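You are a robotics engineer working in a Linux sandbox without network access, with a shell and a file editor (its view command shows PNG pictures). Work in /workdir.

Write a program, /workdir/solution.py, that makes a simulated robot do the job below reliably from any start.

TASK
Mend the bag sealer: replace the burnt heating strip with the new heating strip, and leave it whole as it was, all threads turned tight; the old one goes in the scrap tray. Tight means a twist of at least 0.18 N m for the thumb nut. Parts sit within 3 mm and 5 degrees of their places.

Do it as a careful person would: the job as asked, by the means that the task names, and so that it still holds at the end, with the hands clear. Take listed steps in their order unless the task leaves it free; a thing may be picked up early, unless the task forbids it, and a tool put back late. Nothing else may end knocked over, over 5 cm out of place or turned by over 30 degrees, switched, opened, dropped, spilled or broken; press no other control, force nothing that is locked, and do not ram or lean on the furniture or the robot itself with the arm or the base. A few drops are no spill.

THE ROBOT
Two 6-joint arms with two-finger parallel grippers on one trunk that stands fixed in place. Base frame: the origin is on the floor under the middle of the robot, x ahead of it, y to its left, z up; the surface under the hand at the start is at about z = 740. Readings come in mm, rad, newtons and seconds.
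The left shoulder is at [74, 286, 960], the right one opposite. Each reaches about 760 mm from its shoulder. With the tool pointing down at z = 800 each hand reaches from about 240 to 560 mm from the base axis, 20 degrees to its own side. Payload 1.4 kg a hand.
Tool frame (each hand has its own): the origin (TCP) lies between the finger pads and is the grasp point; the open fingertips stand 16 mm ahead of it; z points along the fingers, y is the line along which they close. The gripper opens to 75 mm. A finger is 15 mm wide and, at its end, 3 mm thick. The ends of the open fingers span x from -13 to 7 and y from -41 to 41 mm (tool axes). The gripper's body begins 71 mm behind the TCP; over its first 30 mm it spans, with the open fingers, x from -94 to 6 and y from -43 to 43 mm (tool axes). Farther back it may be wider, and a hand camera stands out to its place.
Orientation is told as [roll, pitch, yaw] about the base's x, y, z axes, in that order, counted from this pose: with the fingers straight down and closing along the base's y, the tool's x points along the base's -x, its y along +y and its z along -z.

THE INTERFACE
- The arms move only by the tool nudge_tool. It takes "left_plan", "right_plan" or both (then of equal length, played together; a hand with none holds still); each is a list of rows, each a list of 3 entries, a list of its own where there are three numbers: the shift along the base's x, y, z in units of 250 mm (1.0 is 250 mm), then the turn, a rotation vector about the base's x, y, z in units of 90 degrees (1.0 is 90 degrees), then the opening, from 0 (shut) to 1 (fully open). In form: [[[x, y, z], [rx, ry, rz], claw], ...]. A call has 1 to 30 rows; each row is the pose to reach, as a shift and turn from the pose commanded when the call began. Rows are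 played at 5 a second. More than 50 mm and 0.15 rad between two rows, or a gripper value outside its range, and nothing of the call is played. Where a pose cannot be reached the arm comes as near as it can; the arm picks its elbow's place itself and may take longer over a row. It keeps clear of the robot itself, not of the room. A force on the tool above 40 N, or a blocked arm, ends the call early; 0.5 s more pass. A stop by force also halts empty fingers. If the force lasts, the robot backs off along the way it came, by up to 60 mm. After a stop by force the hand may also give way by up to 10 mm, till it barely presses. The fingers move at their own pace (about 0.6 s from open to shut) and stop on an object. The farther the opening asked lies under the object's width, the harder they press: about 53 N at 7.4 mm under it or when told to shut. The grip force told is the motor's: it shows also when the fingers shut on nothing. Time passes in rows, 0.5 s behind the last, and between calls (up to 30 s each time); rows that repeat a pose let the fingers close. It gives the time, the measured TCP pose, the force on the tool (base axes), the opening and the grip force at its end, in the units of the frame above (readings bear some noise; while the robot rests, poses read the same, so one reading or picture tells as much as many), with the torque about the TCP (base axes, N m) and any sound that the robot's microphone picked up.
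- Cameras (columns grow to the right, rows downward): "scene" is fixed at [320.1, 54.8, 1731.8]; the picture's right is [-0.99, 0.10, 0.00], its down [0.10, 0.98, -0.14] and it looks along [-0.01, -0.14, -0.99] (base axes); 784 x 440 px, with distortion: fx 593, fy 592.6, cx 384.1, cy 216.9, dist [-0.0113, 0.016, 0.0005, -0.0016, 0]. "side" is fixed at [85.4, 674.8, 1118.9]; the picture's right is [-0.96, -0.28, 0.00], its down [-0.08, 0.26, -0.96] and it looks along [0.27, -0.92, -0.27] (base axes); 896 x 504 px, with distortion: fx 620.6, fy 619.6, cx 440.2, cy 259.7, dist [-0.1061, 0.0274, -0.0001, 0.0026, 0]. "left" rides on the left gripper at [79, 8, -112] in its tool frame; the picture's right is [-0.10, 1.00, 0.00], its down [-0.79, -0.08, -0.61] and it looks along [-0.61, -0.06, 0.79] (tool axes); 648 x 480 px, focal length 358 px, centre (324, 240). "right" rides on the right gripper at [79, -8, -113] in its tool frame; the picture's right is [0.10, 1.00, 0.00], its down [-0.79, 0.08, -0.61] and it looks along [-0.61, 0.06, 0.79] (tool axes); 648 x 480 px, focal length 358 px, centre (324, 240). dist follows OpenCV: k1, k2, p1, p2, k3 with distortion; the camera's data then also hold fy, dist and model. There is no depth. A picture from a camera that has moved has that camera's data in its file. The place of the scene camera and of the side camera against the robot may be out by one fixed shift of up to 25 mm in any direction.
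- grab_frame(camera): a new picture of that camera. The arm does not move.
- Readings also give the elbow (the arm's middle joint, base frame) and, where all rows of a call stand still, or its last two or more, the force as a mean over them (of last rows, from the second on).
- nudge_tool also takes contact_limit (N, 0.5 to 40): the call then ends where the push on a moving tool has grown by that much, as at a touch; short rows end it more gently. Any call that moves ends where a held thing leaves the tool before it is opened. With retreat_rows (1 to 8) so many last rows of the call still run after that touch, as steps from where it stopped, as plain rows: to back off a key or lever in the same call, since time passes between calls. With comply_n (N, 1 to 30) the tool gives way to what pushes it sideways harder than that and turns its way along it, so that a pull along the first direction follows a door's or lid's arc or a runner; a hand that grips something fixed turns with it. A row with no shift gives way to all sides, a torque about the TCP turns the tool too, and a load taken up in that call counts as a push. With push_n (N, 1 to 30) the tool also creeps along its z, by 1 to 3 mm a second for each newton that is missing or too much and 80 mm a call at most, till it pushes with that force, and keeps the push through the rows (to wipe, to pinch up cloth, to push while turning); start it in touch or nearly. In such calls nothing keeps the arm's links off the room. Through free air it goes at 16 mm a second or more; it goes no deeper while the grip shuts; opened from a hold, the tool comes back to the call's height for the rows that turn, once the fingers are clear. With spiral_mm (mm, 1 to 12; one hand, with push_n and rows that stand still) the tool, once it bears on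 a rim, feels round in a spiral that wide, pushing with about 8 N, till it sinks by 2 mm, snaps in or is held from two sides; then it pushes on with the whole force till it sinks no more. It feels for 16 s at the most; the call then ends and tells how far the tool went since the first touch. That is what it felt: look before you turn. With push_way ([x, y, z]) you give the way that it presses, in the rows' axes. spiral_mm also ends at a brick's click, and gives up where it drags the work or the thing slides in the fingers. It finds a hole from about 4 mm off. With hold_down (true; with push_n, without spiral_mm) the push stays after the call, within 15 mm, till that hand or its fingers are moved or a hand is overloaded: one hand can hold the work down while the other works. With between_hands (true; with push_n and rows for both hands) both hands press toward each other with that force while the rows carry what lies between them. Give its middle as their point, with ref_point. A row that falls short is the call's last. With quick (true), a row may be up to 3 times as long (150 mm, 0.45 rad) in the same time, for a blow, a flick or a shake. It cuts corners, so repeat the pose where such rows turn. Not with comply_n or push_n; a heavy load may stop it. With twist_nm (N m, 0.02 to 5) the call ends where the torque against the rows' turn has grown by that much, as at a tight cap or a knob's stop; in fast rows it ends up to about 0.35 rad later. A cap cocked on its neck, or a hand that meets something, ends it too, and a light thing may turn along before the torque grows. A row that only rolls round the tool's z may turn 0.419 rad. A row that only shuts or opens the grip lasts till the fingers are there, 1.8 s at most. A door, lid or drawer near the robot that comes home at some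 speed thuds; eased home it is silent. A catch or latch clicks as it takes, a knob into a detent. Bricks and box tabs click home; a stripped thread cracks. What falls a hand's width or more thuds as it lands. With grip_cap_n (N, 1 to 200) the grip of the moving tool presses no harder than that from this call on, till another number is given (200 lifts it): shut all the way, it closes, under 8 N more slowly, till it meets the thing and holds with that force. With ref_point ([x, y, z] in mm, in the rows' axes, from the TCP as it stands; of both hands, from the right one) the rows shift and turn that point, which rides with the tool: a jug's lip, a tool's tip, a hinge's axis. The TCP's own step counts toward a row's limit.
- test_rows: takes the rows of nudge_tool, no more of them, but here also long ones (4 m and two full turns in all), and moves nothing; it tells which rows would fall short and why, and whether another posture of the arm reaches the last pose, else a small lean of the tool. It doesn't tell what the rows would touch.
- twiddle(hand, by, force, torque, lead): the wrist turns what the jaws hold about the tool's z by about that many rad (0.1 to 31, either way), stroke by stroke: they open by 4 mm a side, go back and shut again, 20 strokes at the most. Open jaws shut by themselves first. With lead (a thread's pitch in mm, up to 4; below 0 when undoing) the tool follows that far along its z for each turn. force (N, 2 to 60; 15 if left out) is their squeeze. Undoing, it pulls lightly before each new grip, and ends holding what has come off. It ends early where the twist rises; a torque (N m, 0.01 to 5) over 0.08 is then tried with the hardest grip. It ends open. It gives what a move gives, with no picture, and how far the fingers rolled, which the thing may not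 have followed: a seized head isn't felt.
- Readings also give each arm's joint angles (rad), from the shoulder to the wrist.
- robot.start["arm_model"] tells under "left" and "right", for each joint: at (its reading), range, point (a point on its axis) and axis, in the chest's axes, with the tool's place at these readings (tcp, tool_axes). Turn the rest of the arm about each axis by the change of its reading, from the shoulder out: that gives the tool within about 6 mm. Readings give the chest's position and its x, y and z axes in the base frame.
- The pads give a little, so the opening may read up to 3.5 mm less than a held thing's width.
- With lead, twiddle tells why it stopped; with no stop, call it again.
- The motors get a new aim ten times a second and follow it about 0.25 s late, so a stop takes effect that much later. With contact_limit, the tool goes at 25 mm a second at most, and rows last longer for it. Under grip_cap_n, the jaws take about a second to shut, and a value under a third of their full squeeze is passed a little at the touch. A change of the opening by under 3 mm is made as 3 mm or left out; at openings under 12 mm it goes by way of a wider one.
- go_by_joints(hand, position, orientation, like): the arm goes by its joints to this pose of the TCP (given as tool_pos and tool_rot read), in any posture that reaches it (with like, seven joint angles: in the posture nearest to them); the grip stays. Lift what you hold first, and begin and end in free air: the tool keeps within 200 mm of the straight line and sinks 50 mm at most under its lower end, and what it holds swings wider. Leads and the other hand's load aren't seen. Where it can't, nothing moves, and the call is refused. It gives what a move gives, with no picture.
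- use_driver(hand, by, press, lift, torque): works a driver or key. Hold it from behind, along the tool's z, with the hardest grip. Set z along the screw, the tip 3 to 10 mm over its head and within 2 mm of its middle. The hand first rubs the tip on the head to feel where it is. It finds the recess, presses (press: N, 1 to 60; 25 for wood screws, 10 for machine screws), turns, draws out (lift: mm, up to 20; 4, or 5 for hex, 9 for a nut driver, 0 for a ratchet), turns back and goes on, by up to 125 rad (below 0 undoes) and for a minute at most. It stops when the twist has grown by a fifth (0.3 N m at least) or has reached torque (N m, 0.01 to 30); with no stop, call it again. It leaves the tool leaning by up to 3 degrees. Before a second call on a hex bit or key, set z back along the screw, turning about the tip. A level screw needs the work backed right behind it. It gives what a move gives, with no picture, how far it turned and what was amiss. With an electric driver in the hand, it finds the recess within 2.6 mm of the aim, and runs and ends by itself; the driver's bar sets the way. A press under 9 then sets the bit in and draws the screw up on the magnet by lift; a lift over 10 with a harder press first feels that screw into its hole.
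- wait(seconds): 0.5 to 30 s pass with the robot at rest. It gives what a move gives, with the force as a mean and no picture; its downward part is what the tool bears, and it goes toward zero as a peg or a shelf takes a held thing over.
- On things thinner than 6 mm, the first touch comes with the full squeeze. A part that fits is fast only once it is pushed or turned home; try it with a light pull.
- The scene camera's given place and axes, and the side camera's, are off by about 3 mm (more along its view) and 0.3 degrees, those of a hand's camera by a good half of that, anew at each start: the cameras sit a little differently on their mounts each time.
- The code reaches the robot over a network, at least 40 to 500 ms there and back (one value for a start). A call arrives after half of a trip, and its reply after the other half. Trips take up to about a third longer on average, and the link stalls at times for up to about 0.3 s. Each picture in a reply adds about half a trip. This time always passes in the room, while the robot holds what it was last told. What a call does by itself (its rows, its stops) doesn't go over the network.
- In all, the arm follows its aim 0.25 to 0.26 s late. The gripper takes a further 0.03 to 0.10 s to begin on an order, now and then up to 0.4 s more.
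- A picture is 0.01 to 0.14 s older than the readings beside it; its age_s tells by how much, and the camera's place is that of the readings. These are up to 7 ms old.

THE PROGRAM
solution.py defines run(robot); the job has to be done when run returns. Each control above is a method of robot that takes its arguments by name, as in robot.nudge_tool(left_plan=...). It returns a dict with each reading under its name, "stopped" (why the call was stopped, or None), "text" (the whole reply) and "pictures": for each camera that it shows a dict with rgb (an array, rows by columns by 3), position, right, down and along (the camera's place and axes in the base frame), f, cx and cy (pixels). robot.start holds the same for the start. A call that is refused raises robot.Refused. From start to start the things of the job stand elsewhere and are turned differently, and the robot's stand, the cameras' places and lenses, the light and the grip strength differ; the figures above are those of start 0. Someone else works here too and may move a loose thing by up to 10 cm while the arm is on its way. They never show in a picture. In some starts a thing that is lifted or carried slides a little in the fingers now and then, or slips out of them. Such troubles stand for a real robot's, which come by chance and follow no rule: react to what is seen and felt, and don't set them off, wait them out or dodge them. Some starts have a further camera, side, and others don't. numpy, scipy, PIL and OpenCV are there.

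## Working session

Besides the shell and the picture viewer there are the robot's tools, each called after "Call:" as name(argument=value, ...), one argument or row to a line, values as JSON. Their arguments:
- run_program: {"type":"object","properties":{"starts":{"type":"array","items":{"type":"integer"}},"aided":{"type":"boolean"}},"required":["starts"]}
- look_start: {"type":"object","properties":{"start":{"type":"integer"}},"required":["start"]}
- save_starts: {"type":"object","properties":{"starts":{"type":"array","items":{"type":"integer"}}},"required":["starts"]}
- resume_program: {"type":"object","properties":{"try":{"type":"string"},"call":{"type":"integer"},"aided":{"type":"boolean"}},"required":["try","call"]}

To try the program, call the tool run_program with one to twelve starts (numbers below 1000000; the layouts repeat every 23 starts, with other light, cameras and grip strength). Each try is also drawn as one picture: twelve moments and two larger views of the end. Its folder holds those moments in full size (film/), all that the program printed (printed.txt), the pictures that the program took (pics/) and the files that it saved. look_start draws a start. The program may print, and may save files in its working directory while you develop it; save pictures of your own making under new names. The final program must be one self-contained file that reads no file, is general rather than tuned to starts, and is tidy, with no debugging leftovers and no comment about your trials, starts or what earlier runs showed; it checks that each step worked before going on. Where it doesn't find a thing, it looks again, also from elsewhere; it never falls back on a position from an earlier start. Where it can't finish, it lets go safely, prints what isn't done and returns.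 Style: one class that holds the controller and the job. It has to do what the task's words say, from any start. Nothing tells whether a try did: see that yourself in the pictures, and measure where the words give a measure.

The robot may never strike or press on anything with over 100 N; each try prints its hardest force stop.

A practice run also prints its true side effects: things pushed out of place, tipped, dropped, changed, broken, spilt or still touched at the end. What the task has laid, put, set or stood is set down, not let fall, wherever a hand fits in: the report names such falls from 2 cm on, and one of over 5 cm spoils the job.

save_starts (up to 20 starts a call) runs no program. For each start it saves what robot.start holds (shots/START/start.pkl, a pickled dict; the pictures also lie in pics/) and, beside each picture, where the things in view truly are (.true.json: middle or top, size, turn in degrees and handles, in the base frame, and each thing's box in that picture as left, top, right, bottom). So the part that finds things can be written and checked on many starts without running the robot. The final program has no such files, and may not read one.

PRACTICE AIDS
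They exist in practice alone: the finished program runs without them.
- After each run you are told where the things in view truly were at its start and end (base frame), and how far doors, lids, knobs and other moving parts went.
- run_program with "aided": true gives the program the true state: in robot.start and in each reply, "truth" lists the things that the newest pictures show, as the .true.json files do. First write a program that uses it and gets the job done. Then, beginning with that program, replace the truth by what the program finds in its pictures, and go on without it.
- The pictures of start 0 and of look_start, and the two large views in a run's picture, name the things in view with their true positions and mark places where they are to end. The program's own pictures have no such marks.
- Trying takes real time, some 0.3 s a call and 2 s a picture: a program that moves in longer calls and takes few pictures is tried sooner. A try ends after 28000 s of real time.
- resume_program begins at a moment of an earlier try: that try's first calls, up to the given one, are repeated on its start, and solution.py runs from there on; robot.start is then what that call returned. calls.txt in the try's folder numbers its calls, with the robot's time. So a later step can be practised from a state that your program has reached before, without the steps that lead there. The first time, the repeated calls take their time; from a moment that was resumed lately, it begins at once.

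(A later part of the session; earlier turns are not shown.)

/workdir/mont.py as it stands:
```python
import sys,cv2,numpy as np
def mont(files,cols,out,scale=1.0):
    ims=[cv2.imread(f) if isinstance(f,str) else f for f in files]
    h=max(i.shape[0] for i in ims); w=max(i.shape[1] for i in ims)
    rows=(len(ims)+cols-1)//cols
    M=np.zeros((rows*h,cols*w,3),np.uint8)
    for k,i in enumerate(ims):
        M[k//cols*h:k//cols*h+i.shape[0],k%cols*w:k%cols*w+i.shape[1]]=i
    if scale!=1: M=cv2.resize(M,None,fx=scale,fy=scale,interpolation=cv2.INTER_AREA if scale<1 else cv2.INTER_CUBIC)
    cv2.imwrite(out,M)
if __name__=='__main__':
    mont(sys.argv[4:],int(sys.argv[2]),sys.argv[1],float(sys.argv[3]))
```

```bash
cd /workdir && cat src/a_vision.py
```

```text
"""Replace the heating strip of an impulse bag sealer with two soft arms.

Poses are 4 x 4 matrices in the base frame, in mm. A part's own frame lies in the
middle of its top face, x along the part; the sealer's lies on its rail, x away from
the hinge.
"""
from contextlib import suppress
from functools import partial
from itertools import chain
from types import SimpleNamespace

import cv2
import numpy as np
from scipy.spatial.transform import Rotation

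DEG = np.pi / 180
UP = np.array([0.0, 0.0, 1.0])

# Sizes of the things.
TABLE = 740.0
RAIL = 77.0                  # the sealer's rail over the table
STUD_X, STUD_TOP = 108.0, 22.0
PITCH, THREAD = 0.8, 5.2     # a nut comes off its thread this high over its seat

# Weights of red, green and blue that are higher inside an edge than outside it.
METAL, BLUE, BRASS, BROWN = (1, 0, -0.5), (-1, 0, 1), (0.5, 0.5, -1), (1, 0, -1)
CREAM, RIBBON, EYELET, DARK = (1, 0.3, -1), (-1, -0.3, 1), (0, 0, -1), (-0.3, -0.4, -0.3)


# ---------------------------------------------------------------- geometry

def turn(vector):
    return cv2.Rodrigues(np.array(vector, float))[0]


def turn_of(matrix):
    return Rotation.from_matrix(matrix).as_rotvec()


def frame(point=(0, 0, 0), axes=None):
    pose = np.eye(4)
    pose[:3, 3] = point
    if axes is not None:
        pose[:3, :3] = axes
    return pose


def flat(point, yaw):
    return frame(point, turn([0, 0, yaw]))


def inv(pose):
    return frame(-pose[:3, :3].T @ pose[:3, 3], pose[:3, :3].T)


def at(pose, points):
    return np.asarray(points, float) @ pose[:3, :3].T + pose[:3, 3]


def twist(pose):
    return np.r_[pose[:3, 3], turn_of(pose[:3, :3])]


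def yaw_of(pose):
    return np.arctan2(pose[1, 0], pose[0, 0])


def level(pose, about):
    """The level pose that agrees with a slightly tilted one at a point of its own."""
    return flat(at(pose, about), yaw_of(pose)) @ frame(np.negative(about))


def wrap(angle):
    return (angle + np.pi) % (2 * np.pi) - np.pi


def ramp(value, low, high):
    return np.clip((value - low) / (high - low), 0, 1).astype(np.float32)


def box(xs, ys, zs):
    return np.array([(x, y, z) for x in xs for y in ys for z in zs], float)


def drum(x, radius, zs):
    return np.array([(x + radius * np.cos(a), radius * np.sin(a), z)
                     for a in np.arange(12) * 30 * DEG for z in zs])


# ---------------------------------------------------------------- pictures

def make_view(picture):
    """A picture with its colour cast and brightness evened out, and its camera."""
    rgb = np.asarray(picture["rgb"], np.float32)
    some = rgb[::4, ::4].reshape(-1, 3)
    some = some[(np.ptp(some, axis=1) < 0.25 * some.max(1)) & (some.max(1) < 245)]
    grey = np.median(some[some.sum(1) >= np.median(some.sum(1))], axis=0)
    axes = np.column_stack([picture["right"], picture["down"], picture["along"]])
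    return SimpleNamespace(
        rgb=cv2.GaussianBlur(rgb * (160 / grey).astype(np.float32), (0, 0), 0.7),
        pose=frame(picture["position"], Rotation.from_matrix(axes).as_matrix()),
        focal=np.array([picture["f"], picture.get("fy", picture["f"])]),
        centre=np.array([picture["cx"], picture["cy"]]) - 0.5,
        dist=picture.get("dist"), blind=np.pad(np.zeros(np.subtract(rgb.shape[:2], 12), np.uint8), 6, constant_values=1))


def project(view, points):
    local = at(inv(view.pose), points)
    xy = local[..., :2] / np.maximum(local[..., 2:], 1.0)
    if view.dist is not None:
        k1, k2, p1, p2, k3 = view.dist
        xy = np.clip(xy, -1.3, 1.3)
        x, y, r2 = xy[..., 0], xy[..., 1], (xy ** 2).sum(-1)
        gain = 1 + k1 * r2 + k2 * r2 ** 2 + k3 * r2 ** 3
        xy = np.stack([x * gain + 2 * p1 * x * y + p2 * (r2 + 2 * x * x),
                       y * gain + 2 * p2 * x * y + p1 * (r2 + 2 * y * y)], -1)
    return view.centre + view.focal * xy


def sample(image, pixels, outside=0, how=cv2.INTER_LINEAR):
    pixels = np.clip(pixels, -99, 9999).astype(np.float32)
    return cv2.remap(image, pixels[..., 0], pixels[..., 1], how, borderValue=(outside,) * 3)


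def covered(mask, pixels, outside=True):
    return sample(mask, pixels, int(outside), cv2.INTER_NEAREST) > 0


def shade(view, hulls, margin=2):
    """The pixels that the given convex bodies cover."""
    mask = np.zeros_like(view.blind)
    for points in hulls:
        corners = np.clip(project(view, points), -9999, 9999).round().astype(np.int32)
        cv2.fillConvexPoly(mask, cv2.convexHull(corners), 1)
    return cv2.dilate(mask, np.ones((2 * margin + 1,) * 2, np.uint8))


def finger_hulls(width):
    """Points around each finger and the gripper's body, in the tool frame."""
    finger = np.array([(7, 0, 16), (-3, 0, 16), (7, 3, 16), (-3, 3, 16), (-55, 0, -32), (-55, 14, -32),
                       (7, 0, -60), (7, 38, -58), (7, 30, -36), (-60, 0, -60), (-60, 38, -58)], float)
    finger[:, 1] += width / 2
    return [finger, finger * (1, -1, 1), box((-94, 8), (-62, 62), (-90, -60))]


def colours(rgb):
    """How much each pixel looks like each material, from 0 to 1."""
    r, g, b = np.moveaxis(rgb, -1, 0)
    red, yellow, light = (r - g) / (r + 10), (g - b) / (g + 10), (r + g + b) / 3
    grey = ramp(np.ptp(rgb, axis=-1) / (light + 25), 0.34, 0.22)
    return dict(
        blue=ramp((b - r) / (b + 10), 0.22, 0.42) * ramp(b - g, 0, 10),
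        red=ramp(red, 0.36, 0.48),
        green=ramp((g - r) / (g + 10), 0.2, 0.35) * ramp(g - b, 0, 10),
        brown=ramp(red, 0.08, 0.16) * ramp(red, 0.48, 0.4) * ramp(yellow, 0.08, 0.18),
        brass=ramp(yellow, 0.1, 0.3) * ramp(red, 0.3, 0.22) * ramp(red, -0.08, 0.0),
        cream=ramp(light / (cv2.blur(light, (11, 11)) + 1), 1.0, 1.2) * ramp(light, 100, 130) * grey,
        dark=ramp(light, 125, 90) * grey,
        table=ramp(light, 80, 110) * grey)


def top_view(view, height, middle, half, cell):
    """The level plane at that height seen from above: places, colours, and what is seen."""
    xs, ys = (m + np.arange(-h, h + 1e-6, cell) for m, h in zip(middle, np.broadcast_to(half, 2)))
    places = np.stack([*np.meshgrid(xs, ys, indexing="ij"), np.full((len(xs), len(ys)), height)], -1)
    pixels = project(view, places)
    return places, colours(sample(view.rgb, pixels)), ~covered(view.blind, pixels)


def distinct(tried, about, apart):
    """Of many (score, pose), the best three poses that don't lie together."""
    best = []
    for _, pose in sorted(tried, key=lambda entry: -entry[0]):
        if len(best) < 3 and all(np.linalg.norm(at(pose, about) - at(other, about)) > apart for other in best):
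            best.append(pose)
    return best


def search(view, pattern, height, middle, half, yaws):
    """The few places where a flat pattern fits well, the best one first."""
    cell, size = pattern.cell, pattern.size // pattern.cell * pattern.cell
    places, maps, seen = top_view(view, height, middle[:2], np.add(half, size), cell)
    seen = seen.astype(np.float32)
    u, v = np.meshgrid(*[np.arange(-size, size + 1e-6, cell)] * 2, indexing="ij")
    tried = []
    for yaw in yaws:
        x, y = u * np.cos(yaw) + v * np.sin(yaw), v * np.cos(yaw) - u * np.sin(yaw)
        score = 0
        for name, weight, zone in pattern.zones:
            inside = zone(x, y).astype(np.float32)
            there, shown = (cv2.matchTemplate(image, inside / inside.sum(), cv2.TM_CCORR) for image in (maps[name] * seen, seen))
            score = score + weight * (there + 0.1 * (weight < 0)) / (shown + 0.1) * 1.1
        for _ in range(3):
            i, j = np.unravel_index(score.argmax(), score.shape)
            tried.append((score[i, j], flat(places[i + len(u) // 2, j + len(u) // 2], yaw)))
            score[max(i - 15, 0):i + 15, max(j - 15, 0):j + 15] = -1
    return distinct([entry for entry in tried if entry[0] > 0.3], (0, 0, 0), 20)


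def patch(a, b, x0=0):
    return lambda x, y: (abs(x - x0) <= a) & (abs(y) <= b)


def disc(radius):
    return lambda x, y: np.hypot(x, y) <= radius


def border(inner, outer):
    return lambda x, y: outer(x, y) & ~inner(x, y)


def slab(colour, a, b, rim, cell):
    """The pattern of a rectangle of one colour. A pattern's zones are (colour, weight, which x, y)."""
    return SimpleNamespace(cell=cell, size=np.hypot(a, b) + 2 * rim, zones=[
        (colour, 1, patch(a, b)), (colour, -0.7, border(patch(a, b + cell), patch(a, b + rim))),
        (colour, -0.3, border(patch(a + cell, b), patch(a + 2 * rim, b)))])


PATTERNS = dict(
    sealer=SimpleNamespace(cell=4, size=190, zones=[
        ("blue", 0.7, border(patch(140, 17), patch(130, 32))), ("blue", 0.3, patch(28, 25, -157)),
        ("blue", -0.7, patch(126, 15)), ("blue", -0.3, patch(12, 40, 152))]),
    spares=slab("green", 160, 55, 16, 4), scrap=slab("red", 160, 55, 16, 4),
    new=slab("cream", 118, 6, 12, 2.5), old=slab("dark", 118, 6, 12, 2.5), cover=slab("brown", 92, 11, 12, 3),
    nut=SimpleNamespace(cell=1.5, size=30, zones=[
        ("dark", 0.7, border(disc(7), disc(12))), ("brass", 0.3, disc(5)), ("dark", -0.8, border(disc(19), disc(28)))]))


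# ---------------------------------------------------------------- models of edges
#
# An edge sample is (point, tangent, colour, radius of a rounded edge). Seen from the camera, the
# inside lies on the left of the tangent. A model takes the camera's place in the thing's frame
# and lists (edge samples, convex bodies that may hide them).

def line(start, end, colour, step=3.0, radius=0.0):
    start, end = np.array(start, float), np.array(end, float)
    length = np.linalg.norm(end - start)
    count = max(2, int(length / step))
    return np.array([[*start + (end - start) * (i + 0.5) / count, *(end - start) / length, *colour, radius]
                     for i in range(count)])


def outline(a, b, z, colour):
    return np.vstack([line((1 - a, -b, z), (a - 1, -b, z), colour), line((a, 0.7 - b, z), (a, b - 0.7, z), colour, 1.3),
                      line((a - 1, b, z), (1 - a, b, z), colour), line((-a, b - 0.7, z), (-a, 0.7 - b, z), colour, 1.3)])


def ring(x, z, radius, colour, count=24):
    return np.array([[x + radius * np.cos(a), radius * np.sin(a), z, -np.sin(a), np.cos(a), 0, *colour, 0]
                     for a in np.arange(count) * 2 * np.pi / count])


def silhouette(edges, eye, depth):
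    """The edges of a top face, with those whose wall the camera sees moved to the wall's foot."""
    edges = edges.copy()
    edges[np.cross(edges[:, 3:6], eye - edges[:, :3])[:, 2] < 0, 2] -= depth
    return edges


def nut_model(eye):
    return [(np.vstack([ring(0, 0.4, 5.3, BRASS), ring(0, 0.4, 2.6, DARK, 12),
                        silhouette(ring(0, 0, 12.7, DARK, 36), eye, 14)]), [])]


def new_strip_model(eye):
    return [(np.vstack([outline(118, 7.04, 0, CREAM), outline(100, 1.85, 0.1, RIBBON),
                        *[ring(x, 0.1, 6.1, EYELET) for x in (-STUD_X, STUD_X)]]), [])]


def old_strip_model(eye):
    return [(np.vstack([silhouette(outline(118, 7, 0, DARK), eye, 9),
                        *[ring(x, 0.1, 6, BRASS) for x in (-STUD_X, STUD_X)]]), [])]


def cover_model(eye):
    return [(outline(92.7, 11.56, 0.3, BROWN), [])]


def sealer_model(bar, nuts):
    """bar: the part that lies uppermost on the rail, if any; nuts: the top of each end's nut, or None."""
    def model(eye):
        hiding = [drum(end * STUD_X, 13.5, (top - 14, top)) if top else drum(end * STUD_X, 3, (0, STUD_TOP))
                  for end, top in nuts.items()]
        groups = [(outline(92.7, 11.56, 12.3, BROWN), hiding)] if bar == "cover" else []
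        foot = {None: 0, "cover": 12}.get(bar, 9)
        for end, top in nuts.items():
            low, high = (end * STUD_X, 0, foot + 1.5), (end * STUD_X, 0, STUD_TOP - 1)
            groups.append((ring(end * STUD_X, top + 0.4, 5.3, BRASS) if top else
                           np.vstack([line(low, high, BRASS, 1.2, 2.35), line(high, low, BRASS, 1.2, 2.35)]), []))
        if bar:
            hiding = hiding + [box((-123, 123), (-12.5, 12.5) if bar == "cover" else (-7.5, 7.5), (1, foot))]
        rims = [line((-150 if side < 0 else 120, 36.5 * side, -8), (120 if side < 0 else -150, 36.5 * side, -8), BLUE, 5, 6)
                for side in (-1, 1) if eye[1] * side < 42]
        if eye[0] < 130:
            rims.append(line((126, -32, -8), (126, 32, -8), BLUE, 4, 6))
        return groups + [(outline(126, 17, 0, METAL), hiding),
                         (np.vstack(rims), hiding + [box((-195, -150), (-30, 30), (0, 50))])]
    return model


def finger_model(width):
    y = width / 2
    sides = [((-4, y, 15), (-18.4, y, -1), 1.2), ((7, y + 5.2, -1), (7, y + 2.6, 13), 1.2),
             ((7, y + 2.2, 13.9), (7, y + 0.4, 13.9), 0.4)]
    edges = [line(*np.multiply((start, end), (1, side, 1))[::side], DARK, step)
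             for start, end, step in sides for side in (1, -1)]
    return lambda eye: [(np.vstack(edges), [])]


# ---------------------------------------------------------------- fitting a model to a picture

def lay_out(view, model, pose):
    """A model's edge samples in the picture: pixels, outward normals and which ones can be seen."""
    groups = model(at(inv(pose), view.pose[:3, 3]))
    edges = np.vstack([group for group, _ in groups])
    points = at(pose, edges[:, :3])
    pixels = project(view, points)
    along = project(view, points + 0.5 * edges[:, 3:6] @ pose[:3, :3].T) - pixels
    normal = along[:, ::-1] * (-1, 1) / (np.linalg.norm(along, axis=1, keepdims=True) + 1e-9)
    bulge = normal * edges[:, 9:] * view.focal[0] / np.maximum(at(inv(view.pose), points)[:, 2:], 1.0)
    pixels, first, free = pixels + bulge, 0, []
    for group, hulls in groups:
        mask = shade(view, [at(pose, hull) for hull in hulls])
        free.append(~covered(mask, pixels[None, first:first + len(group)], False)[0])
        first += len(group)
    return SimpleNamespace(points=edges[:, :3], colours=edges[:, 6:9], pixels=pixels, normal=normal, bulge=bulge,
                           free=np.concatenate(free), ends=abs(edges[:, 3]) < 0.9)


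def balance(found, shown, ends):
    """The share of the visible edges that were found, the long ones and the ends counting alike."""
    return sum((found * shown * kind).sum(-1) / ((shown * kind).sum(-1) + 3) for kind in (ends, ~ends)) / 2


def hunt(view, model, guess, span, swing, about):
    """The best few places of a model on a grid of shifts and turns in its own plane."""
    edges = lay_out(view, model, guess)
    step = max(1.2, np.linalg.norm(at(guess, about) - view.pose[:3, 3]) / view.focal[0] * 3, span / 20)
    shifts = np.arange(-(span // step), span // step + 1) * step
    grid = np.array([(x, y, 0) for x in shifts for y in shifts])
    soft = cv2.GaussianBlur(view.rgb, (0, 0), 1.3)
    slopes = [cv2.Sobel(soft, cv2.CV_32F, *order, scale=1 / 8) for order in ((1, 0), (0, 1))]
    tried = []
    for yaw in np.arange(-swing, swing + 0.1, 1.0) * DEG:
        pose = guess @ frame(about, turn([0, 0, yaw])) @ frame(-about)
        pixels = project(view, at(pose, edges.points + grid[:, None])) + edges.bulge
        fall = -sum((sample(slope, pixels) * edges.colours).sum(-1) * edges.normal[:, k] for k, slope in enumerate(slopes))
        scores = balance(ramp(fall, 1, 6), edges.free & ~covered(view.blind, pixels), edges.ends)
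        tried += [(scores[i], pose @ frame(grid[i])) for i in np.argsort(-scores)[:12]]
    return distinct(tried, about, 3)


def find_edges(view, edges, reach):
    """How far along its normal each sample's edge lies in the picture, and how sharp it is."""
    steps = np.arange(-reach - 1.5, reach + 1.6, 0.5)
    across = edges.pixels[:, None] + edges.normal[:, None] * steps[:, None]
    along = edges.normal[:, None, ::-1] * (1, -1)
    profile = sum(sample(view.rgb, across + k * along, how=cv2.INTER_CUBIC) for k in (-1, 0, 1)) / 3
    value = (profile * edges.colours[:, None]).sum(-1)
    fall, steps = value[:, :-2] - value[:, 2:], steps[1:-1]
    peak = 1 + np.argmax((fall * np.exp(-0.3 * (steps / reach) ** 2))[:, 1:-1], axis=1)
    before, top, after = (fall[np.arange(len(peak)), peak + k] for k in (-1, 0, 1))
    offset = steps[peak] + 0.25 * np.clip((before - after) / np.minimum(before - 2 * top + after, -1e-6), -2, 2)
    return offset, np.where(top >= np.maximum(before, after) - 0.3, top, 0)


def fit(view, model, guess, spread, about, start, reaches=(6, 4, 3, 2, 2)):
    """Move a model from start till its edges lie on the picture's, held to guess as spread says."""
    def moved(change):
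        return guess @ frame(about + change[:3], turn(change[3:])) @ frame(-about)

    def across(change):
        return (project(view, at(moved(change), edges.points)) * edges.normal).sum(1)

    spread = np.array(spread) * (1, 1, 1, DEG, DEG, DEG)
    change = twist(frame(-about) @ inv(guess) @ start @ frame(about))
    for reach in reaches:
        edges = lay_out(view, model, moved(change))
        offset, sharp = find_edges(view, edges, reach)
        shown = edges.free & ~covered(view.blind, edges.pixels[None])[0]
        now = across(change)
        slopes = np.column_stack([(across(change + 1e-4 * e) - now) / 1e-4 for e in np.eye(6)])
        for softness in (0.6, 0.3, 0.2, 0.2):
            miss = across(change) - now - offset
            weight = shown * ramp(sharp, 3, 10) / (1 + (miss / (softness * reach)) ** 2) ** 2 / (0.3 * reach) ** 2
            stiffness = slopes.T @ (slopes * weight[:, None]) + np.diag(spread ** -2)
            change = change - np.linalg.solve(stiffness, slopes.T @ (weight * miss) + change / spread ** 2)
    good = shown & (sharp > 4) & (abs(miss) < 0.9)
    return SimpleNamespace(pose=moved(change), share=balance(good, shown, edges.ends), doubt=np.linalg.inv(stiffness),
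                           pixels=edges.pixels, good=good, shown=shown, miss=miss, sharp=sharp, change=change)


def locate(view, model, guess, spread, about=(0, 0, 0), span=0, swing=0):
    """Find a model near a guess.

    spread: how far the guess may be off along and about its own axes (mm and degrees, turning
    about the given point); span and swing: how far to search for it in its plane.
    """
    about = np.array(about, float)
    starts = [guess] + (hunt(view, model, guess, span, swing, about) if span else [])
    return max((fit(view, model, guess, spread, about, start) for start in starts), key=lambda found: found.share)
```

```bash
cd /workdir && cat lg.sh res.sh build.sh ed.py fakeall.sh; grep -n "SETBACK" runs/021_start*/log.txt | cut -c1-170
```

```text
#!/bin/bash
# lg.sh run pattern-from nlines [filter]
awk -v s="$2" '{n=$2; sub("#","",n); if (n+0>=s+0) print}' runs/$1/log.txt | grep -vE "${4:-NOTHING}" | sed -E 's/ +/ /g; s/sd \[.*//; s/\.0([],])/\1/g' | cut -c1-${W:-190} | head -$3
#!/bin/bash
# res.sh "'015_start4/ck149', ..." 'python body using m'   -> builds solution.py for resume_program
cd /workdir
{ echo "_RESUME = [$1]"; echo "def _TODO(m):"; echo "$2" | sed 's/^/    /'; } > /tmp/extra.py
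./build.sh /tmp/extra.py
#!/bin/bash
# build.sh [final | extra.py]
cd /workdir
cat src/a_vision.py src/b_arm.py src/c_job.py src/d_run.py > solution.py
if [ "$1" != final ]; then cat src/z_dev.py $1 >> solution.py; fi
python -m py_compile solution.py
"""tiny edit helpers (dev only)"""
class F:
    def __init__(s,p): s.p='/workdir/src/'+p; s.s=open(s.p).read()
    def rep(s,a,b):
        assert a in s.s,a
        s.s=s.s.replace(a,b); return s
    def cut(s,a,b,new):
        i=s.s.index(a); j=s.s.index(b,i) if b else len(s.s)
        s.s=s.s[:i]+new+s.s[j:]; return s
    def save(s): open(s.p,'w').write(s.s)
for i in "0 1 2 3 4 5 6 7 8 9 10" "11 12 13 14 15 16 17 18 19 20 21 22"; do python fake.py $i > /tmp/f_${i%% *}.txt 2>&1 & done; wait; cat /tmp/f_0.txt /tmp/f_11.txt | grep -v "is mended" | uniq -c | cut -c5-250
runs/021_start1/log.txt:653: 720.8 #348 !! SETBACK onto_stud the rear nut doesn't go onto its stud
runs/021_start1/log.txt:871: 828.3 #431 !! SETBACK onto_stud the rear nut doesn't go onto its stud
runs/021_start1/log.txt:980: 895.2 #477 !! SETBACK start_nut the rear nut slipped out of the fingers
runs/021_start1/log.txt:1009: 907.9 #485 !! SETBACK approach the rear nut isn't where it was
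runs/021_start1/log.txt:1044: 931.5 #498 !! SETBACK approach the rear nut isn't where it was
runs/021_start1/log.txt:1075: 950.5 #508 !! SETBACK approach the rear nut isn't where it was
runs/021_start1/log.txt:1111: 974.3 #521 !! SETBACK approach the rear nut isn't where it was
runs/021_start1/log.txt:1148:1002.5 #535 !! SETBACK approach the rear nut isn't where it was
runs/021_start10/log.txt:388: 493.3 #235 !! SETBACK start_nut the front nut slipped out of the fingers
runs/021_start10/log.txt:415: 499.6 #241 !! SETBACK way_to_park no place to put the front nut down
runs/021_start10/log.txt:439: 499.6 #244 !! SETBACK way_to_park no place to put the front nut down
runs/021_start10/log.txt:463: 499.6 #247 !! SETBACK way_to_park no place to put the front nut down
runs/021_start10/log.txt:487: 499.6 #250 !! SETBACK way_to_park no place to put the front nut down
runs/021_start10/log.txt:511: 499.6 #253 !! SETBACK way_to_park no place to put the front nut down
runs/021_start10/log.txt:535: 499.6 #256 !! SETBACK way_to_park no place to put the front nut down
runs/021_start10/log.txt:559: 499.6 #259 !! SETBACK way_to_park no place to put the front nut down
runs/021_start14/log.txt:187: 391.6 #148 !! SETBACK put the right arm was stopped on its way
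runs/021_start14/log.txt:260: 465.8 #190 !! SETBACK approach the fingers don't get around the burnt strip
runs/021_start14/log.txt:439: 613.7 #271 !! SETBACK check_seat the strip cover isn't down on both studs
runs/021_start14/log.txt:459: 625.1 #277 !! SETBACK approach the strip cover isn't where it was
runs/021_start14/log.txt:480: 670.1 #303 !! SETBACK find_things the strip cover isn't to be seen
runs/021_start14/log.txt:499: 712.1 #327 !! SETBACK find_things the strip cover isn't to be seen
runs/021_start14/log.txt:518: 754.6 #351 !! SETBACK find_things the strip cover isn't to be seen
runs/021_start14/log.txt:537: 797.4 #375 !! SETBACK find_things the strip cover isn't to be seen
runs/021_start14/log.txt:556: 839.5 #399 !! SETBACK find_things the strip cover isn't to be seen
runs/021_start14/log.txt:575: 881.7 #423 !! SETBACK find_things the strip cover isn't to be seen
runs/021_start4/log.txt:503: 660.7 #293 !! SETBACK start_nut the rear nut slipped out of the fingers
runs/021_start4/log.txt:529: 675.6 #303 !! SETBACK approach no free way for the right hand
runs/021_start4/log.txt:555: 685.6 #308 !! SETBACK approach the rear nut isn't where it was
runs/021_start4/log.txt:582: 703.4 #319 !! SETBACK approach no free way for the right hand
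runs/021_start4/log.txt:603: 712.7 #326 !! SETBACK approach no free way for the right hand
runs/021_start4/log.txt:625: 721.8 #333 !! SETBACK approach no free way for the right hand
runs/021_start4/log.txt:648: 731.3 #340 !! SETBACK approach no free way for the right hand
runs/021_start4/log.txt:672: 740.9 #347 !! SETBACK approach no free way for the right hand
runs/021_start6/log.txt:208: 423.4 #164 !! SETBACK put something is under the burnt strip
runs/021_start6/log.txt:252: 464.1 #184 !! SETBACK approach the burnt strip isn't where it was
runs/021_start6/log.txt:471: 642.8 #277 !! SETBACK approach the left arm was stopped on its way
runs/021_start6/log.txt:743: 937.6 #407 !! SETBACK start_nut the thread doesn't take the rear nut
runs/021_start6/log.txt:953:1085.0 #494 !! SETBACK start_nut the thread doesn't take the rear nut
runs/021_start6/log.txt:996:1123.0 #518 !! SETBACK approach the fingers don't get around the rear nut
runs/021_start6/log.txt:1023:1143.8 #531 !! SETBACK approach the fingers don't get around the rear nut
runs/021_start6/log.txt:1051:1165.6 #545 !! SETBACK approach the fingers don't get around the rear nut
runs/021_start6/log.txt:1078:1186.3 #558 !! SETBACK approach the fingers don't get around the rear nut
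runs/021_start6/log.txt:1106:1208.5 #572 !! SETBACK approach the fingers don't get around the rear nut
runs/021_start6/log.txt:1134:1231.4 #586 !! SETBACK approach the fingers don't get around the rear nut
runs/021_start9/log.txt:27:  34.2 #23 !! SETBACK way_to_park no place to put the new strip down
runs/021_start9/log.txt:40:  34.2 #26 !! SETBACK way_to_park no place to put the new strip down
runs/021_start9/log.txt:53:  34.2 #29 !! SETBACK way_to_park no place to put the new strip down
runs/021_start9/log.txt:66:  34.2 #32 !! SETBACK way_to_park no place to put the new strip down
runs/021_start9/log.txt:79:  34.2 #35 !! SETBACK way_to_park no place to put the new strip down
runs/021_start9/log.txt:92:  34.2 #38 !! SETBACK way_to_park no place to put the new strip down
runs/021_start9/log.txt:105:  34.2 #41 !! SETBACK way_to_park no place to put the new strip down
runs/021_start9/log.txt:118:  34.2 #44 !! SETBACK way_to_park no place to put the new strip down
```

```bash
cd /workdir && cat fake.py; cat t14.py; ls runs/021_start6 | head -30
```

```text
"""Dry run of the planning with a kinematic stand-in for the robot (dev only)."""
import sys, pickle, json, glob, time, numpy as np
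from types import SimpleNamespace as NS
src=''.join(open('/workdir/src/'+f).read() for f in ('a_vision.py','b_arm.py','c_job.py','d_run.py'))
S=NS(); G={'L':lambda *a:0,'tw':lambda *a:0}; exec(compile(src,'sol','exec'),G); globals().update(G)
def truth(s):
    d={}
    for f in glob.glob(f'/workdir/shots/{s}/**/*.true.json',recursive=True):
        for t in json.load(open(f))['things']:
            if 'centre' in t: d.setdefault(t['name'],t)
    return d
class Fake(Mender):
    def __init__(self,s):
        st=pickle.load(open(f'/workdir/shots/{s}/start.pkl','rb')); self.now={}
        self.state=st
        self.now={h:Mender.reading(self,h) for h in SIDE}
        Mender.__init__(self,NS(start=st,grab_frame=self.grab)); self.T=truth(s); self.notes=[]; self.rows=0
    def reading(self,h): return self.now[h]
    def play(self,hand,poses,openings=None,touching=False,**o):
        openings=np.broadcast_to(self.opening[hand] if openings is None else openings,len(poses)); self.opening[hand]=float(openings[-1])
        for p in poses:
            if linkage(hand,p)[2]<-8: self.notes.append('LIMIT%.0f'%linkage(hand,p)[2]); break
        self.now[hand]=self.sent[hand]=poses[-1]; self.rows+=len(poses)+3.5
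        self.state=dict(self.state); self.state[hand+'_finger_force']=0; self.state[f'{hand}_grip_width']=max(self.opening[hand],self.width)
    width=24
    def grasp(self,name,hand,pose): self.width=2*PARTS[name].half[1]-1; Mender.grasp(self,name,hand,pose); self.width=24; self.notes.append(f'{name}:{hand[0]}{np.degrees(np.arccos(-self.tool(hand)[2,2])):.0f}')
    def check_grip(self): pass
    def look(self,hand): return Mender.look(self,hand) if sys._getframe(1).f_code.co_name in ('look_over','<listcomp>') else None
    def see_sealer(self,v,span=8): return self.sealer()
    def see_part(self,v,name,guess): return guess
    def see_held(self,v): return True
    def comes_off(self,hand): return 'old' in self.fitted
    def moment(self,hand): return 1.0*any(self.fitted.get(n)==0 and n not in self.tight for n in NUTS)
    def check_seat(self,*a): pass
    def tray_moved(self,n): return False
    def find_things(self): self.go_home()
    def plan_turning(self,name):
        p=Mender.plan_turning(self,name); 0; return p
    def put(self,pose,tray=None): self.notes.append('->(%.0f,%.0f)'%(*pose[:2,3],)); Mender.put(self,pose)
    def grab(self,camera):
        p=dict(self.robot.start['pictures'][camera]); p['rgb']=np.full_like(p['rgb'],150)
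        if camera!='scene':
            T=self.now[camera]@self.camera[camera]; p.update(position=T[:3,3],right=T[:3,0],down=T[:3,1],along=T[:3,2])
        return dict(pictures={camera:p})
    def spot_sealer(self,v): return self.sealer()
    def survey(self):
        self.surveyed=True; T=self.T; [self.play(h,[HOME[h]]) for h in SIDE]; self.look_over(); c=T['strip cover']
        self.belief[12:]=*c['centre'][:2],np.radians(c['yaw']+180)
        for k,n in (('spares','spares tray'),('scrap','scrap tray')): self.lying[k]=flat((*T[n]['centre'][:2],744),np.radians(T[n]['yaw']))
        n=T['new heating strip']; self.lying['new']=flat((*n['centre'][:2],n['centre'][2]+4.5),np.radians(n['yaw']))
if __name__=='__main__':
    for s in (map(int,sys.argv[1:]) if sys.argv[1:] else range(23)):
        m=Fake(s); t=time.process_time()
        try: m.run(); r='ok'
        except Setback as e: r='SETBACK '+str(e)
        print(s,r,' '.join(m.notes),'t%.0f cpu%.0f'%(m.rows*.2,time.process_time()-t),flush=True)
import sys; from fake import *
import cv2
ims=[]
for s in range(23):
    m=Fake(s); st=m.robot.start
    if 'side' not in st['pictures'] : continue
    v=make_view(st['pictures']['side']); im=np.array(st['pictures']['side']['rgb'])[...,::-1].copy()
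    im=np.clip((im/255.)**0.6*255,0,255).astype('u1')
    for h in SIDE:
        for b in arm_balls(h,m.reading(h),75)[-9:]:
            p=project(v,b[:3]); r=b[3]*v.focal[0]/at(inv(v.pose),b[:3])[2]; cv2.circle(im,tuple(p.astype(int)),int(r),(0,255,0) if h=='left' else (0,200,255),1)
    ims.append(im); print(s,end=' ')
from mont import mont
mont(ims[:4],2,'v/a.png',0.9)
calls.txt
ck134.pkl
ck140.pkl
ck150.pkl
ck158.pkl
ck178.pkl
ck182.pkl
ck190.pkl
ck197.pkl
ck206.pkl
ck213.pkl
ck23.pkl
ck244.pkl
ck253.pkl
ck275.pkl
ck283.pkl
ck291.pkl
ck301.pkl
ck347.pkl
ck356.pkl
ck419.pkl
ck423.pkl
ck431.pkl
ck506.pkl
ck510.pkl
ck524.pkl
ck537.pkl
ck551.pkl
ck564.pkl
ck578.pkl
```

```bash
cd /workdir && ./lg.sh 021_start6 150 62 "grab_frame"; echo ......; ./lg.sh 021_start6 272 14
```

```text
 396.0 #150 nudge r n4 d[ 1. 0.4 28.3] r[-0.2 -0.1 0.1] -> [229.9, -484.2, 784.9] F[-0.7, -0.6, 0.1] M[0.01, -0.02, 0.02] w32.5 0N 
 396.0 #150 CHECKPOINT put 150
 396.0 #150 > fetch old
 396.0 #150 > approach old
 401.6 #151 nudge r n22 d[222.7 326.8 78.9] r[11.8 -5.3 15.8] -> [454.5, -158.3, 868.2] F[-0.1, 1, 0.4] M[-0.03, 0.03, -0.03] w32.5 0N 
 402.7 #152 nudge r n1 d[-1.5 0.3 -3.2] r[0.4 0.7 0.6] -> [452.4, -157.4, 863.9] F[-0.2, -0.3, -0.2] M[0, -0.01, -0.04] w32.5 0N 
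 402.7 #153 locate 22 sealer_model span 8 share 0.82 chg [-0.1 -0.05 -0.41 0.36 -0.04 0. ] 
 404.8 #154 nudge r n3 d[ 0.4 -0.4 -13.9] r[-0. -0.2 -0.4] -> [454.9, -156.6, 851.4] F[-0.4, -0.2, -0.3] M[0.03, -0.02, 0.02] w25.5 0N 
 406.1 #155 nudge r n2 d[-0.9 -0.8 -0.4] r[-0.3 0.4 -0.1] -> [453.5, -157.8, 849.8] F[-0.3, 0.4, 0.4] M[0, 0, -0.02] w25.5 0N 
 408.0 #156 nudge r n5 d[ -0.1 -0.1 -13.6] r[ 0.1 -0.3 -0.1] {'contact_limit': 15} -> [453.2, -157.7, 837.2] F[-0.3, 0.5, -0.4] M[-0.04, 0.01, 0] w25.5 0N 
 409.6 #157 nudge r n3 d[ 0. 0. -0.] r[ 0. -0. -0.] -> [453.2, -157.4, 836.4] F[0.5, 0.4, 1.3] M[-0.05, 0.01, -0.01] w12.9 54N 
 409.6 #157 > lift
 412.9 #158 nudge r n12 d[-0.1 0.7 41.7] r[ 0.2 -0.2 0.1] -> [450.4, -159.3, 872.1] F[-1.1, -0.6, -1] M[-0.01, -0.01, -0.04] w12.9 54N 
 412.9 #158 CHECKPOINT lift 158
 412.9 #158 > put scrap
 417.1 #159 nudge r n16 d[-106.2 289.7 -81.5] r[ 3.3 0.9 -74.9] -> [343.2, 131.4, 795.7] F[-1, -0.6, -0.4] M[-0.02, 0.03, 0.01] w12.9 54N 
 417.1 #161 locate 23 old_strip_model span 6 share 0.76 chg [ 1.07 -0.03 0.83 -0.33 0.04 0.09] 
 417.1 #161 locate 24 old_strip_model span 30 share 0.9 chg [ 0.97 -0.33 3.33 0.24 -3.05 -0.34] 
 417.1 #161 held [-67.2 -0.8 14.1] [-179.7 -7.2 -179.6]
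 419.9 #162 nudge r n3 d[ 1.5 -0.2 -21.1] r[0.5 3.1 0.5] -> [346.5, 133.1, 777.4] F[-1.1, -0.7, 0.1] M[-0.04, -0.02, 0.01] w12.9 54N 
 421.9 #163 nudge r n6 d[ -1. -1. -16.6] r[-0.5 0.8 0. ] {'contact_limit': 15} -> [351.4, 136.9, 769.2] F[-1.5, -0.9, 1.1] M[0.01, -0.3, 0.01] w12.9 54N 
 423.4 #164 nudge r n3 d[ 0. 0. -8.] r[-0. -0. -0.] {'contact_limit': 15} -> [351.3, 137.1, 768.2] F[-1.9, -2.6, 4.3] M[0.02, -0.26, 0] w12.9 54N 
 423.4 #164 !! SETBACK put something is under the burnt strip
 423.4 #164 > regroup
 423.4 #164 > regroup
 426.9 #165 nudge r n13 d[ 6.5 5.7 44.6] r[ 1.1 -1.5 -0.2] -> [351.5, 134.2, 789.1] F[2, 1.9, 0] M[0, 0.01, -0.01] w12.9 54N 
 431.5 #166 nudge r n18 d[-106.1 -471.5 199.1] r[-2.5 7.3 -0.1] -> [246.4, -333.6, 992] F[-0.8, 0, -0.5] M[0, 0.02, -0.01] w12.9 54N 
 431.5 #169 locate 25 sealer_model span 10 share 0.96 chg [ 0.16 1.41 1.83 0.04 -0.05 -0.36] 
 431.5 #169 > set_aside
 431.5 #169 > way_to_park old
 431.5 #169 spot right [ 300. -140. 753.] [ 0. 0. 89.9] cpu 0.9
 431.5 #169 > put
 438.2 #170 nudge r n14 d[ 57.2 133.1 -204.5] r[ 2.9 -6. 90.4] -> [304.3, -202.6, 790.1] F[0.6, 1.3, -0.8] M[-0.04, -0.02, -0.01] w12.9 54N 
 438.2 #171 locate 26 old_strip_model span 6 share 0.92 chg [-0.16 0.02 0.04 0.13 -0.88 -0.02] 
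 438.2 #171 locate 27 old_strip_model span 30 share 0.92 chg [-0.1 -0.01 0.83 0.56 -1.85 -0.16] 
 438.2 #171 held [-67. -0.8 13. ] [-179.6 -6.3 -179.6]
 440.4 #172 nudge r n3 d[ -0.7 2.6 -16.6] r[-1.2 -0.1 0.3] -> [303.4, -199.1, 774.1] F[0, 0.5, 0.5] M[-0.02, 0, -0.02] w12.9 54N 
 442.3 #173 nudge r n5 d[ 0.1 -0.5 -15.3] r[-0.4 -0. -0.5] {'contact_limit': 15} -> [306.8, -195.4, 762.3] F[-0.3, 0.3, 3.5] M[0.16, 0.06, 0.03] w12.9 54N 
 443.6 #174 nudge r n2 d[ 0. 0. -3.6] r[-0. -0. 0.] {'contact_limit': 15} -> [306.7, -195.2, 761.9] F[-0.3, 0.1, 9.6] M[0.24, 0.12, 0.1] w12.9 54N 
 444.9 #175 nudge r n2 d[ 0. 0. -3.2] r[-0. -0. 0.] {'contact_limit': 15} -> [306.6, -195.3, 761.2] F[-2.3, -1.4, 15.2] M[0.24, 0.17, 0.1] w12.9 54N 
 446.1 #176 nudge r n2 d[3. 4.7 9.5] r[ 1.1 -0.1 0.4] -> [306.6, -195.5, 762.6] F[-1.3, 0.8, 1.1] M[0.13, 0.01, -0.01] w12.9 54N 
 447.8 #177 nudge r n3 d[ 0. 0. -0.] r[ 0. -0. -0.] -> [309.5, -193.9, 762.3] F[-0.8, -0.7, 0.7] M[-0.02, 0.02, 0.02] w24.8 0N 
 449.6 #178 nudge r n4 d[ 2.8 1.3 29. ] r[ 0.1 -0.6 0.1] -> [307.8, -194.6, 786] F[0.4, -0.1, -1.5] M[0.02, -0.03, -0.02] w24.8 0N 
 449.6 #178 CHECKPOINT put 178
 449.6 #178 > find_things
 453.3 #179 nudge r n14 d[ -63. -142.3 202.3] r[ -3.1 5.8 -90.8] -> [246, -334.9, 989.9] F[0, 0.3, -1.1] M[-0.03, -0.01, 0.02] w24.8 0N 
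 453.3 #182 locate 28 sealer_model span 10 share 0.97 chg [ 0.14 1.38 1.76 0.05 -0.05 -0.35] 
 453.3 #182 locate 29 old_strip_model span 6 share 0.87 chg [ 1.57 0.03 0.06 0. 0.01 -0.34] 
 453.3 #182 locate 30 old_strip_model span 6 share 0.26 chg [12.88 -8.87 -0.01 0. 0. 1.47] 
 453.3 #182 locate 31 old_strip_model span 6 share 0.42 chg [10.58 -0.83 -0.04 0. -0. 1.59] 
 453.3 #182 locate 32 new_strip_model span 6 share 0.69 chg [ 0.41 -0.04 -0.01 0. -0.01 0.86] 
 453.3 #182 locate 33 new_strip_model span 6 share 0.13 chg [ 0.03 0.24 0. 0. 0. -0.46] 
 453.3 #182 locate 34 new_strip_model span 6 share 0.47 chg [ 1.7 0.67 0.04 0. -0. 0.86] 
 453.3 #182 locate 35 cover_model span 6 share 0.9 chg [ 4.71 -0.93 -0.02 0. 0. 0.08] 
 453.3 #182 locate 36 cover_model span 6 share 0.35 chg [ 0. 0. -0.01 0. -0. 0.06] 
 453.3 #182 locate 37 cover_model span 6 share 0.42 chg [ 1.32 -3.2 0.01 -0. 0.01 11.69] 
 453.3 #182 locate 38 nut_model span 6 share 0.89 chg [-0.32 -0.02 -0.02 -0. -0. 0. ] 
 453.3 #182 locate 39 nut_model span 6 share 0.9 chg [ 0.27 -0.03 -0.01 -0. -0. 0. ] 
 453.3 #182 shift [0.29 1.07 9.2 ] mount [-1.78 -2.55 0.46] [ 2.58 -0.19 1.22] {'spares': '[ 280. -128. 744.] [ 0. 0. 96.]', 'scrap': '[436. 136. 744.] [0. 0. 0.]', 'old': '[ 304.9 -135.9 75
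 453.3 #182 CHECKPOINT regroup 182
 453.3 #182 CHECKPOINT regroup 182
 453.3 #182 > fetch old
......
 630.9 #272 nudge r n5 d[ 1.3 0.3 30.1] r[ 0.1 -0.3 0.2] -> [456.4, -152.1, 870.2] F[-0.7, -0.3, 0.1] M[-0.03, 0, 0] w32.5 0N 
 634.1 #273 nudge r n12 d[-210.6 -183.8 119.5] r[ 2.1 0.8 -75.6] -> [248.6, -336, 993.8] F[0.4, 0.2, -0.3] M[0, -0.03, 0.03] w32.5 0N 
 638.1 #274 nudge l n15 d[ 254.5 -375.9 -87.9] r[ -1.1 -15.4 -56.7] -> [478.1, 24.6, 907.5] F[-1.3, 1.1, 0] M[-0.05, 0.04, 0.02] w74.9 0N 
 638.1 #275 > check_seat cover
 638.1 #275 locate 120 sealer_model span 8 share 0.71 chg [-0.99 0.14 -0. -0. -0.14 -0.02] 
 638.1 #275 locate 121 cover_model span 2 share 0.89 chg [ 1.04 -0.65 0.57 -0.37 0.17 0.25] 
 638.1 #275 locate 122 cover_model span 2 share 0.92 chg [ 1.2 -0.62 0.56 -0.32 3.67 0.31] 
 638.1 #275 seated 0.92 [1.17 0.56 0.28]
 638.1 #275 CHECKPOINT install 275
 638.1 #275 > screw_on front
 638.1 #275 > plan_turning front
 638.1 #275 plan left lean 25.0 -99.45 25.55
 638.1 #275 > fetch front
 638.1 #275 > approach front
```

```bash
cd /workdir && cat runs/021_start6/printed.txt | head -30; ls runs/021_start6/ | grep -v -E "^(ck|fit)"; ls runs/021_start6/film; cat mont.py
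```

```text
Setback: something is under the burnt strip.
Setback: the burnt strip isn't where it was.
Setback: the left arm was stopped on its way.
Setback: the thread doesn't take the rear nut.
Setback: the thread doesn't take the rear nut.
Setback: the fingers don't get around the rear nut.
Setback: the fingers don't get around the rear nut.
Setback: the fingers don't get around the rear nut.
Setback: the fingers don't get around the rear nut.
Setback: the fingers don't get around the rear nut.
Setback: the fingers don't get around the rear nut.
Not done: screw the rear nut on.
cpu 85
calls.txt
film
film.png
log.txt
pics
printed.txt
solution.py
00_0s.png
01_36s.png
02_106s.png
03_176s.png
04_283s.png
05_417s.png
06_617s.png
07_726s.png
08_896s.png
09_1012s.png
10_1151s.png
11_1238s.png
import sys,cv2,numpy as np
def mont(files,cols,out,scale=1.0):
    ims=[cv2.imread(f) if isinstance(f,str) else f for f in files]
    h=max(i.shape[0] for i in ims); w=max(i.shape[1] for i in ims)
    rows=(len(ims)+cols-1)//cols
    M=np.zeros((rows*h,cols*w,3),np.uint8)
    for k,i in enumerate(ims):
        M[k//cols*h:k//cols*h+i.shape[0],k%cols*w:k%cols*w+i.shape[1]]=i
    if scale!=1: M=cv2.resize(M,None,fx=scale,fy=scale,interpolation=cv2.INTER_AREA if scale<1 else cv2.INTER_CUBIC)
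    cv2.imwrite(out,M)
if __name__=='__main__':
    mont(sys.argv[4:],int(sys.argv[2]),sys.argv[1],float(sys.argv[3]))
```

```bash
cd /workdir && W=220 ./lg.sh 021_start6 276 8; ./lg.sh 021_start6 183 6; python mont.py v/a.png 2 1 runs/021_start6/fit023.jpg runs/021_start6/fit024.jpg runs/021_start6/film/05_417s.png runs/021_start6/fit040.jpg; grep -n "spares tray\|scrap tray" -A6 shots/6/pics/*scene.true.json | head -40
```

```text
 640.9 #276 nudge l n3 d[ 0. 0. -0.] r[0. 0. 0.] -> [478.8, 24.2, 906] F[0.2, -0.5, 0.4] M[0, 0.01, -0.01] w44.8 0N 
 642.8 #277 nudge l n5 d[ -74.1 -5.5 -118.3] r[-6. -8.2 -6.1] -> [431.3, 19.5, 821.6] F[-3.2, 3.1, 12.4] M[0.18, -0.26, 0.11] w45.1 1N 
 642.8 #277 !! SETBACK approach the left arm was stopped on its way
 642.8 #277 > regroup
 642.8 #277 > regroup
 644.5 #278 nudge l n3 d[ 0. 0. -0.] r[0. 0. 0.] -> [427.8, 16.2, 821.7] F[-3.6, 2.7, 12.2] M[0.22, -0.31, 0.14] w54.9 1N 
 646.2 #279 nudge l n4 d[-3.6 -3.2 28.2] r[-0.4 0.5 -0.7] -> [404, 17.7, 817.1] F[-0.3, 0.5, -0.1] M[0, 0.01, -0.01] w54.9 0N 
 646.2 #279 > find_things
 464.1 #183 nudge l n16 d[ 77.5 -459.8 -203.2] r[ -0.1 0.9 -111.4] -> [305.8, -63.3, 793.7] F[-1.6, 2.2, 0.2] M[-0.02, -0.01, -0.01] w32.9 0N 
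 464.1 #184 locate 40 old_strip_model span 8 share 0.55 chg [ 0.89 -3.52 1.27 -0. -0.09 -1.02] 
 464.1 #184 locate 41 old_strip_model span 30 share 0.43 chg [ 0.42 -2.38 2.53 0.01 -0.07 2.31] 
 464.1 #184 !! SETBACK approach the burnt strip isn't where it was
 464.1 #184 > regroup
 464.1 #184 > regroup
1:{"time_s": 0.0, "things": [{"name": "bag sealer", "centre": [460.0, -120.0, 803.0], "size": [320.0, 93.0, 126.0], "yaw": -104.0, "tilt": 0, "foot_top_z": [740.0, 866.0], "box": [251, 113, 385, 277]}, {"name": "new heating strip", "centre": [254.0, -145.0, 748.0], "size": [236.0, 14.0, 9.0], "yaw": 95.0, "tilt": 0, "foot_top_z": [744.0, 753.0], "box": [411, 166, 445, 281]}, {"name": "strip cover", "centre": [471.0, -94.0, 823.0], "size": [246.0, 24.0, 11.0], "yaw": -104.0, "tilt": 0, "foot_top_z": [818.0, 829.0], "box": [265, 147, 354, 256]}, {"name": "thumb nut", "centre": [497.0, 11.0, 836.0], "size": [26.0, 26.0, 14.0], "yaw": -104.0, "tilt": 0, "foot_top_z": [829.0, 843.0], "box": [266, 235, 282, 252]}, {"name": "thumb nut", "centre": [445.0, -199.0, 836.0], "size": [26.0, 26.0, 14.0], "yaw": -104.0, "tilt": 0, "foot_top_z": [829.0, 843.0], "box": [337, 142, 351, 158]}, {"name": "burnt heating strip", "centre": [471.0, -94.0, 821.0], "size": [236.0, 14.0, 9.0], "yaw": -104.0, "tilt": 0, "foot_top_z": [817.0, 826.0]}, {"name": "scrap tray", "top": [438.0, 143.0, 744.0], "size": [314.0, 104.0], "yaw": -180.0}, {"name": "sealer arm", "centre": [397.0, -387.0, 958.0], "moves": "turns", "axis": [0.97, -0.24, 0.0], "pivot": [429.0, -262.0, 854.0], "now": 140.0, "shut_open": [0.0, 140.0], "box": [355, 31, 414, 127]}, {"name": "spares tray", "centre": [281.0, -122.0, 748.0], "size": [320.0, 110.0, 16.0], "yaw": -84.0, "tilt": 0, "foot_top_z": [740.0, 756.0], "box": [381, 149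, 454, 314]}, {"name": "scrap tray", "centre": [438.0, 143.0, 748.0], "size": [320.0, 110.0, 16.0], "yaw": -180.0, "tilt": 0, "foot_top_z": [740.0, 756.0], "box": [193, 277, 369, 390]}, {"name": "bag sealer leaflet", "centre": [722.0, -174.0, 873.0], "size": [420.0, 193.0, 265.0], "yaw": -100.0, "tilt": 0, "foot_top_z": [740.0, 1005.0], "box": [56, -12, 310, 247]}]}
```

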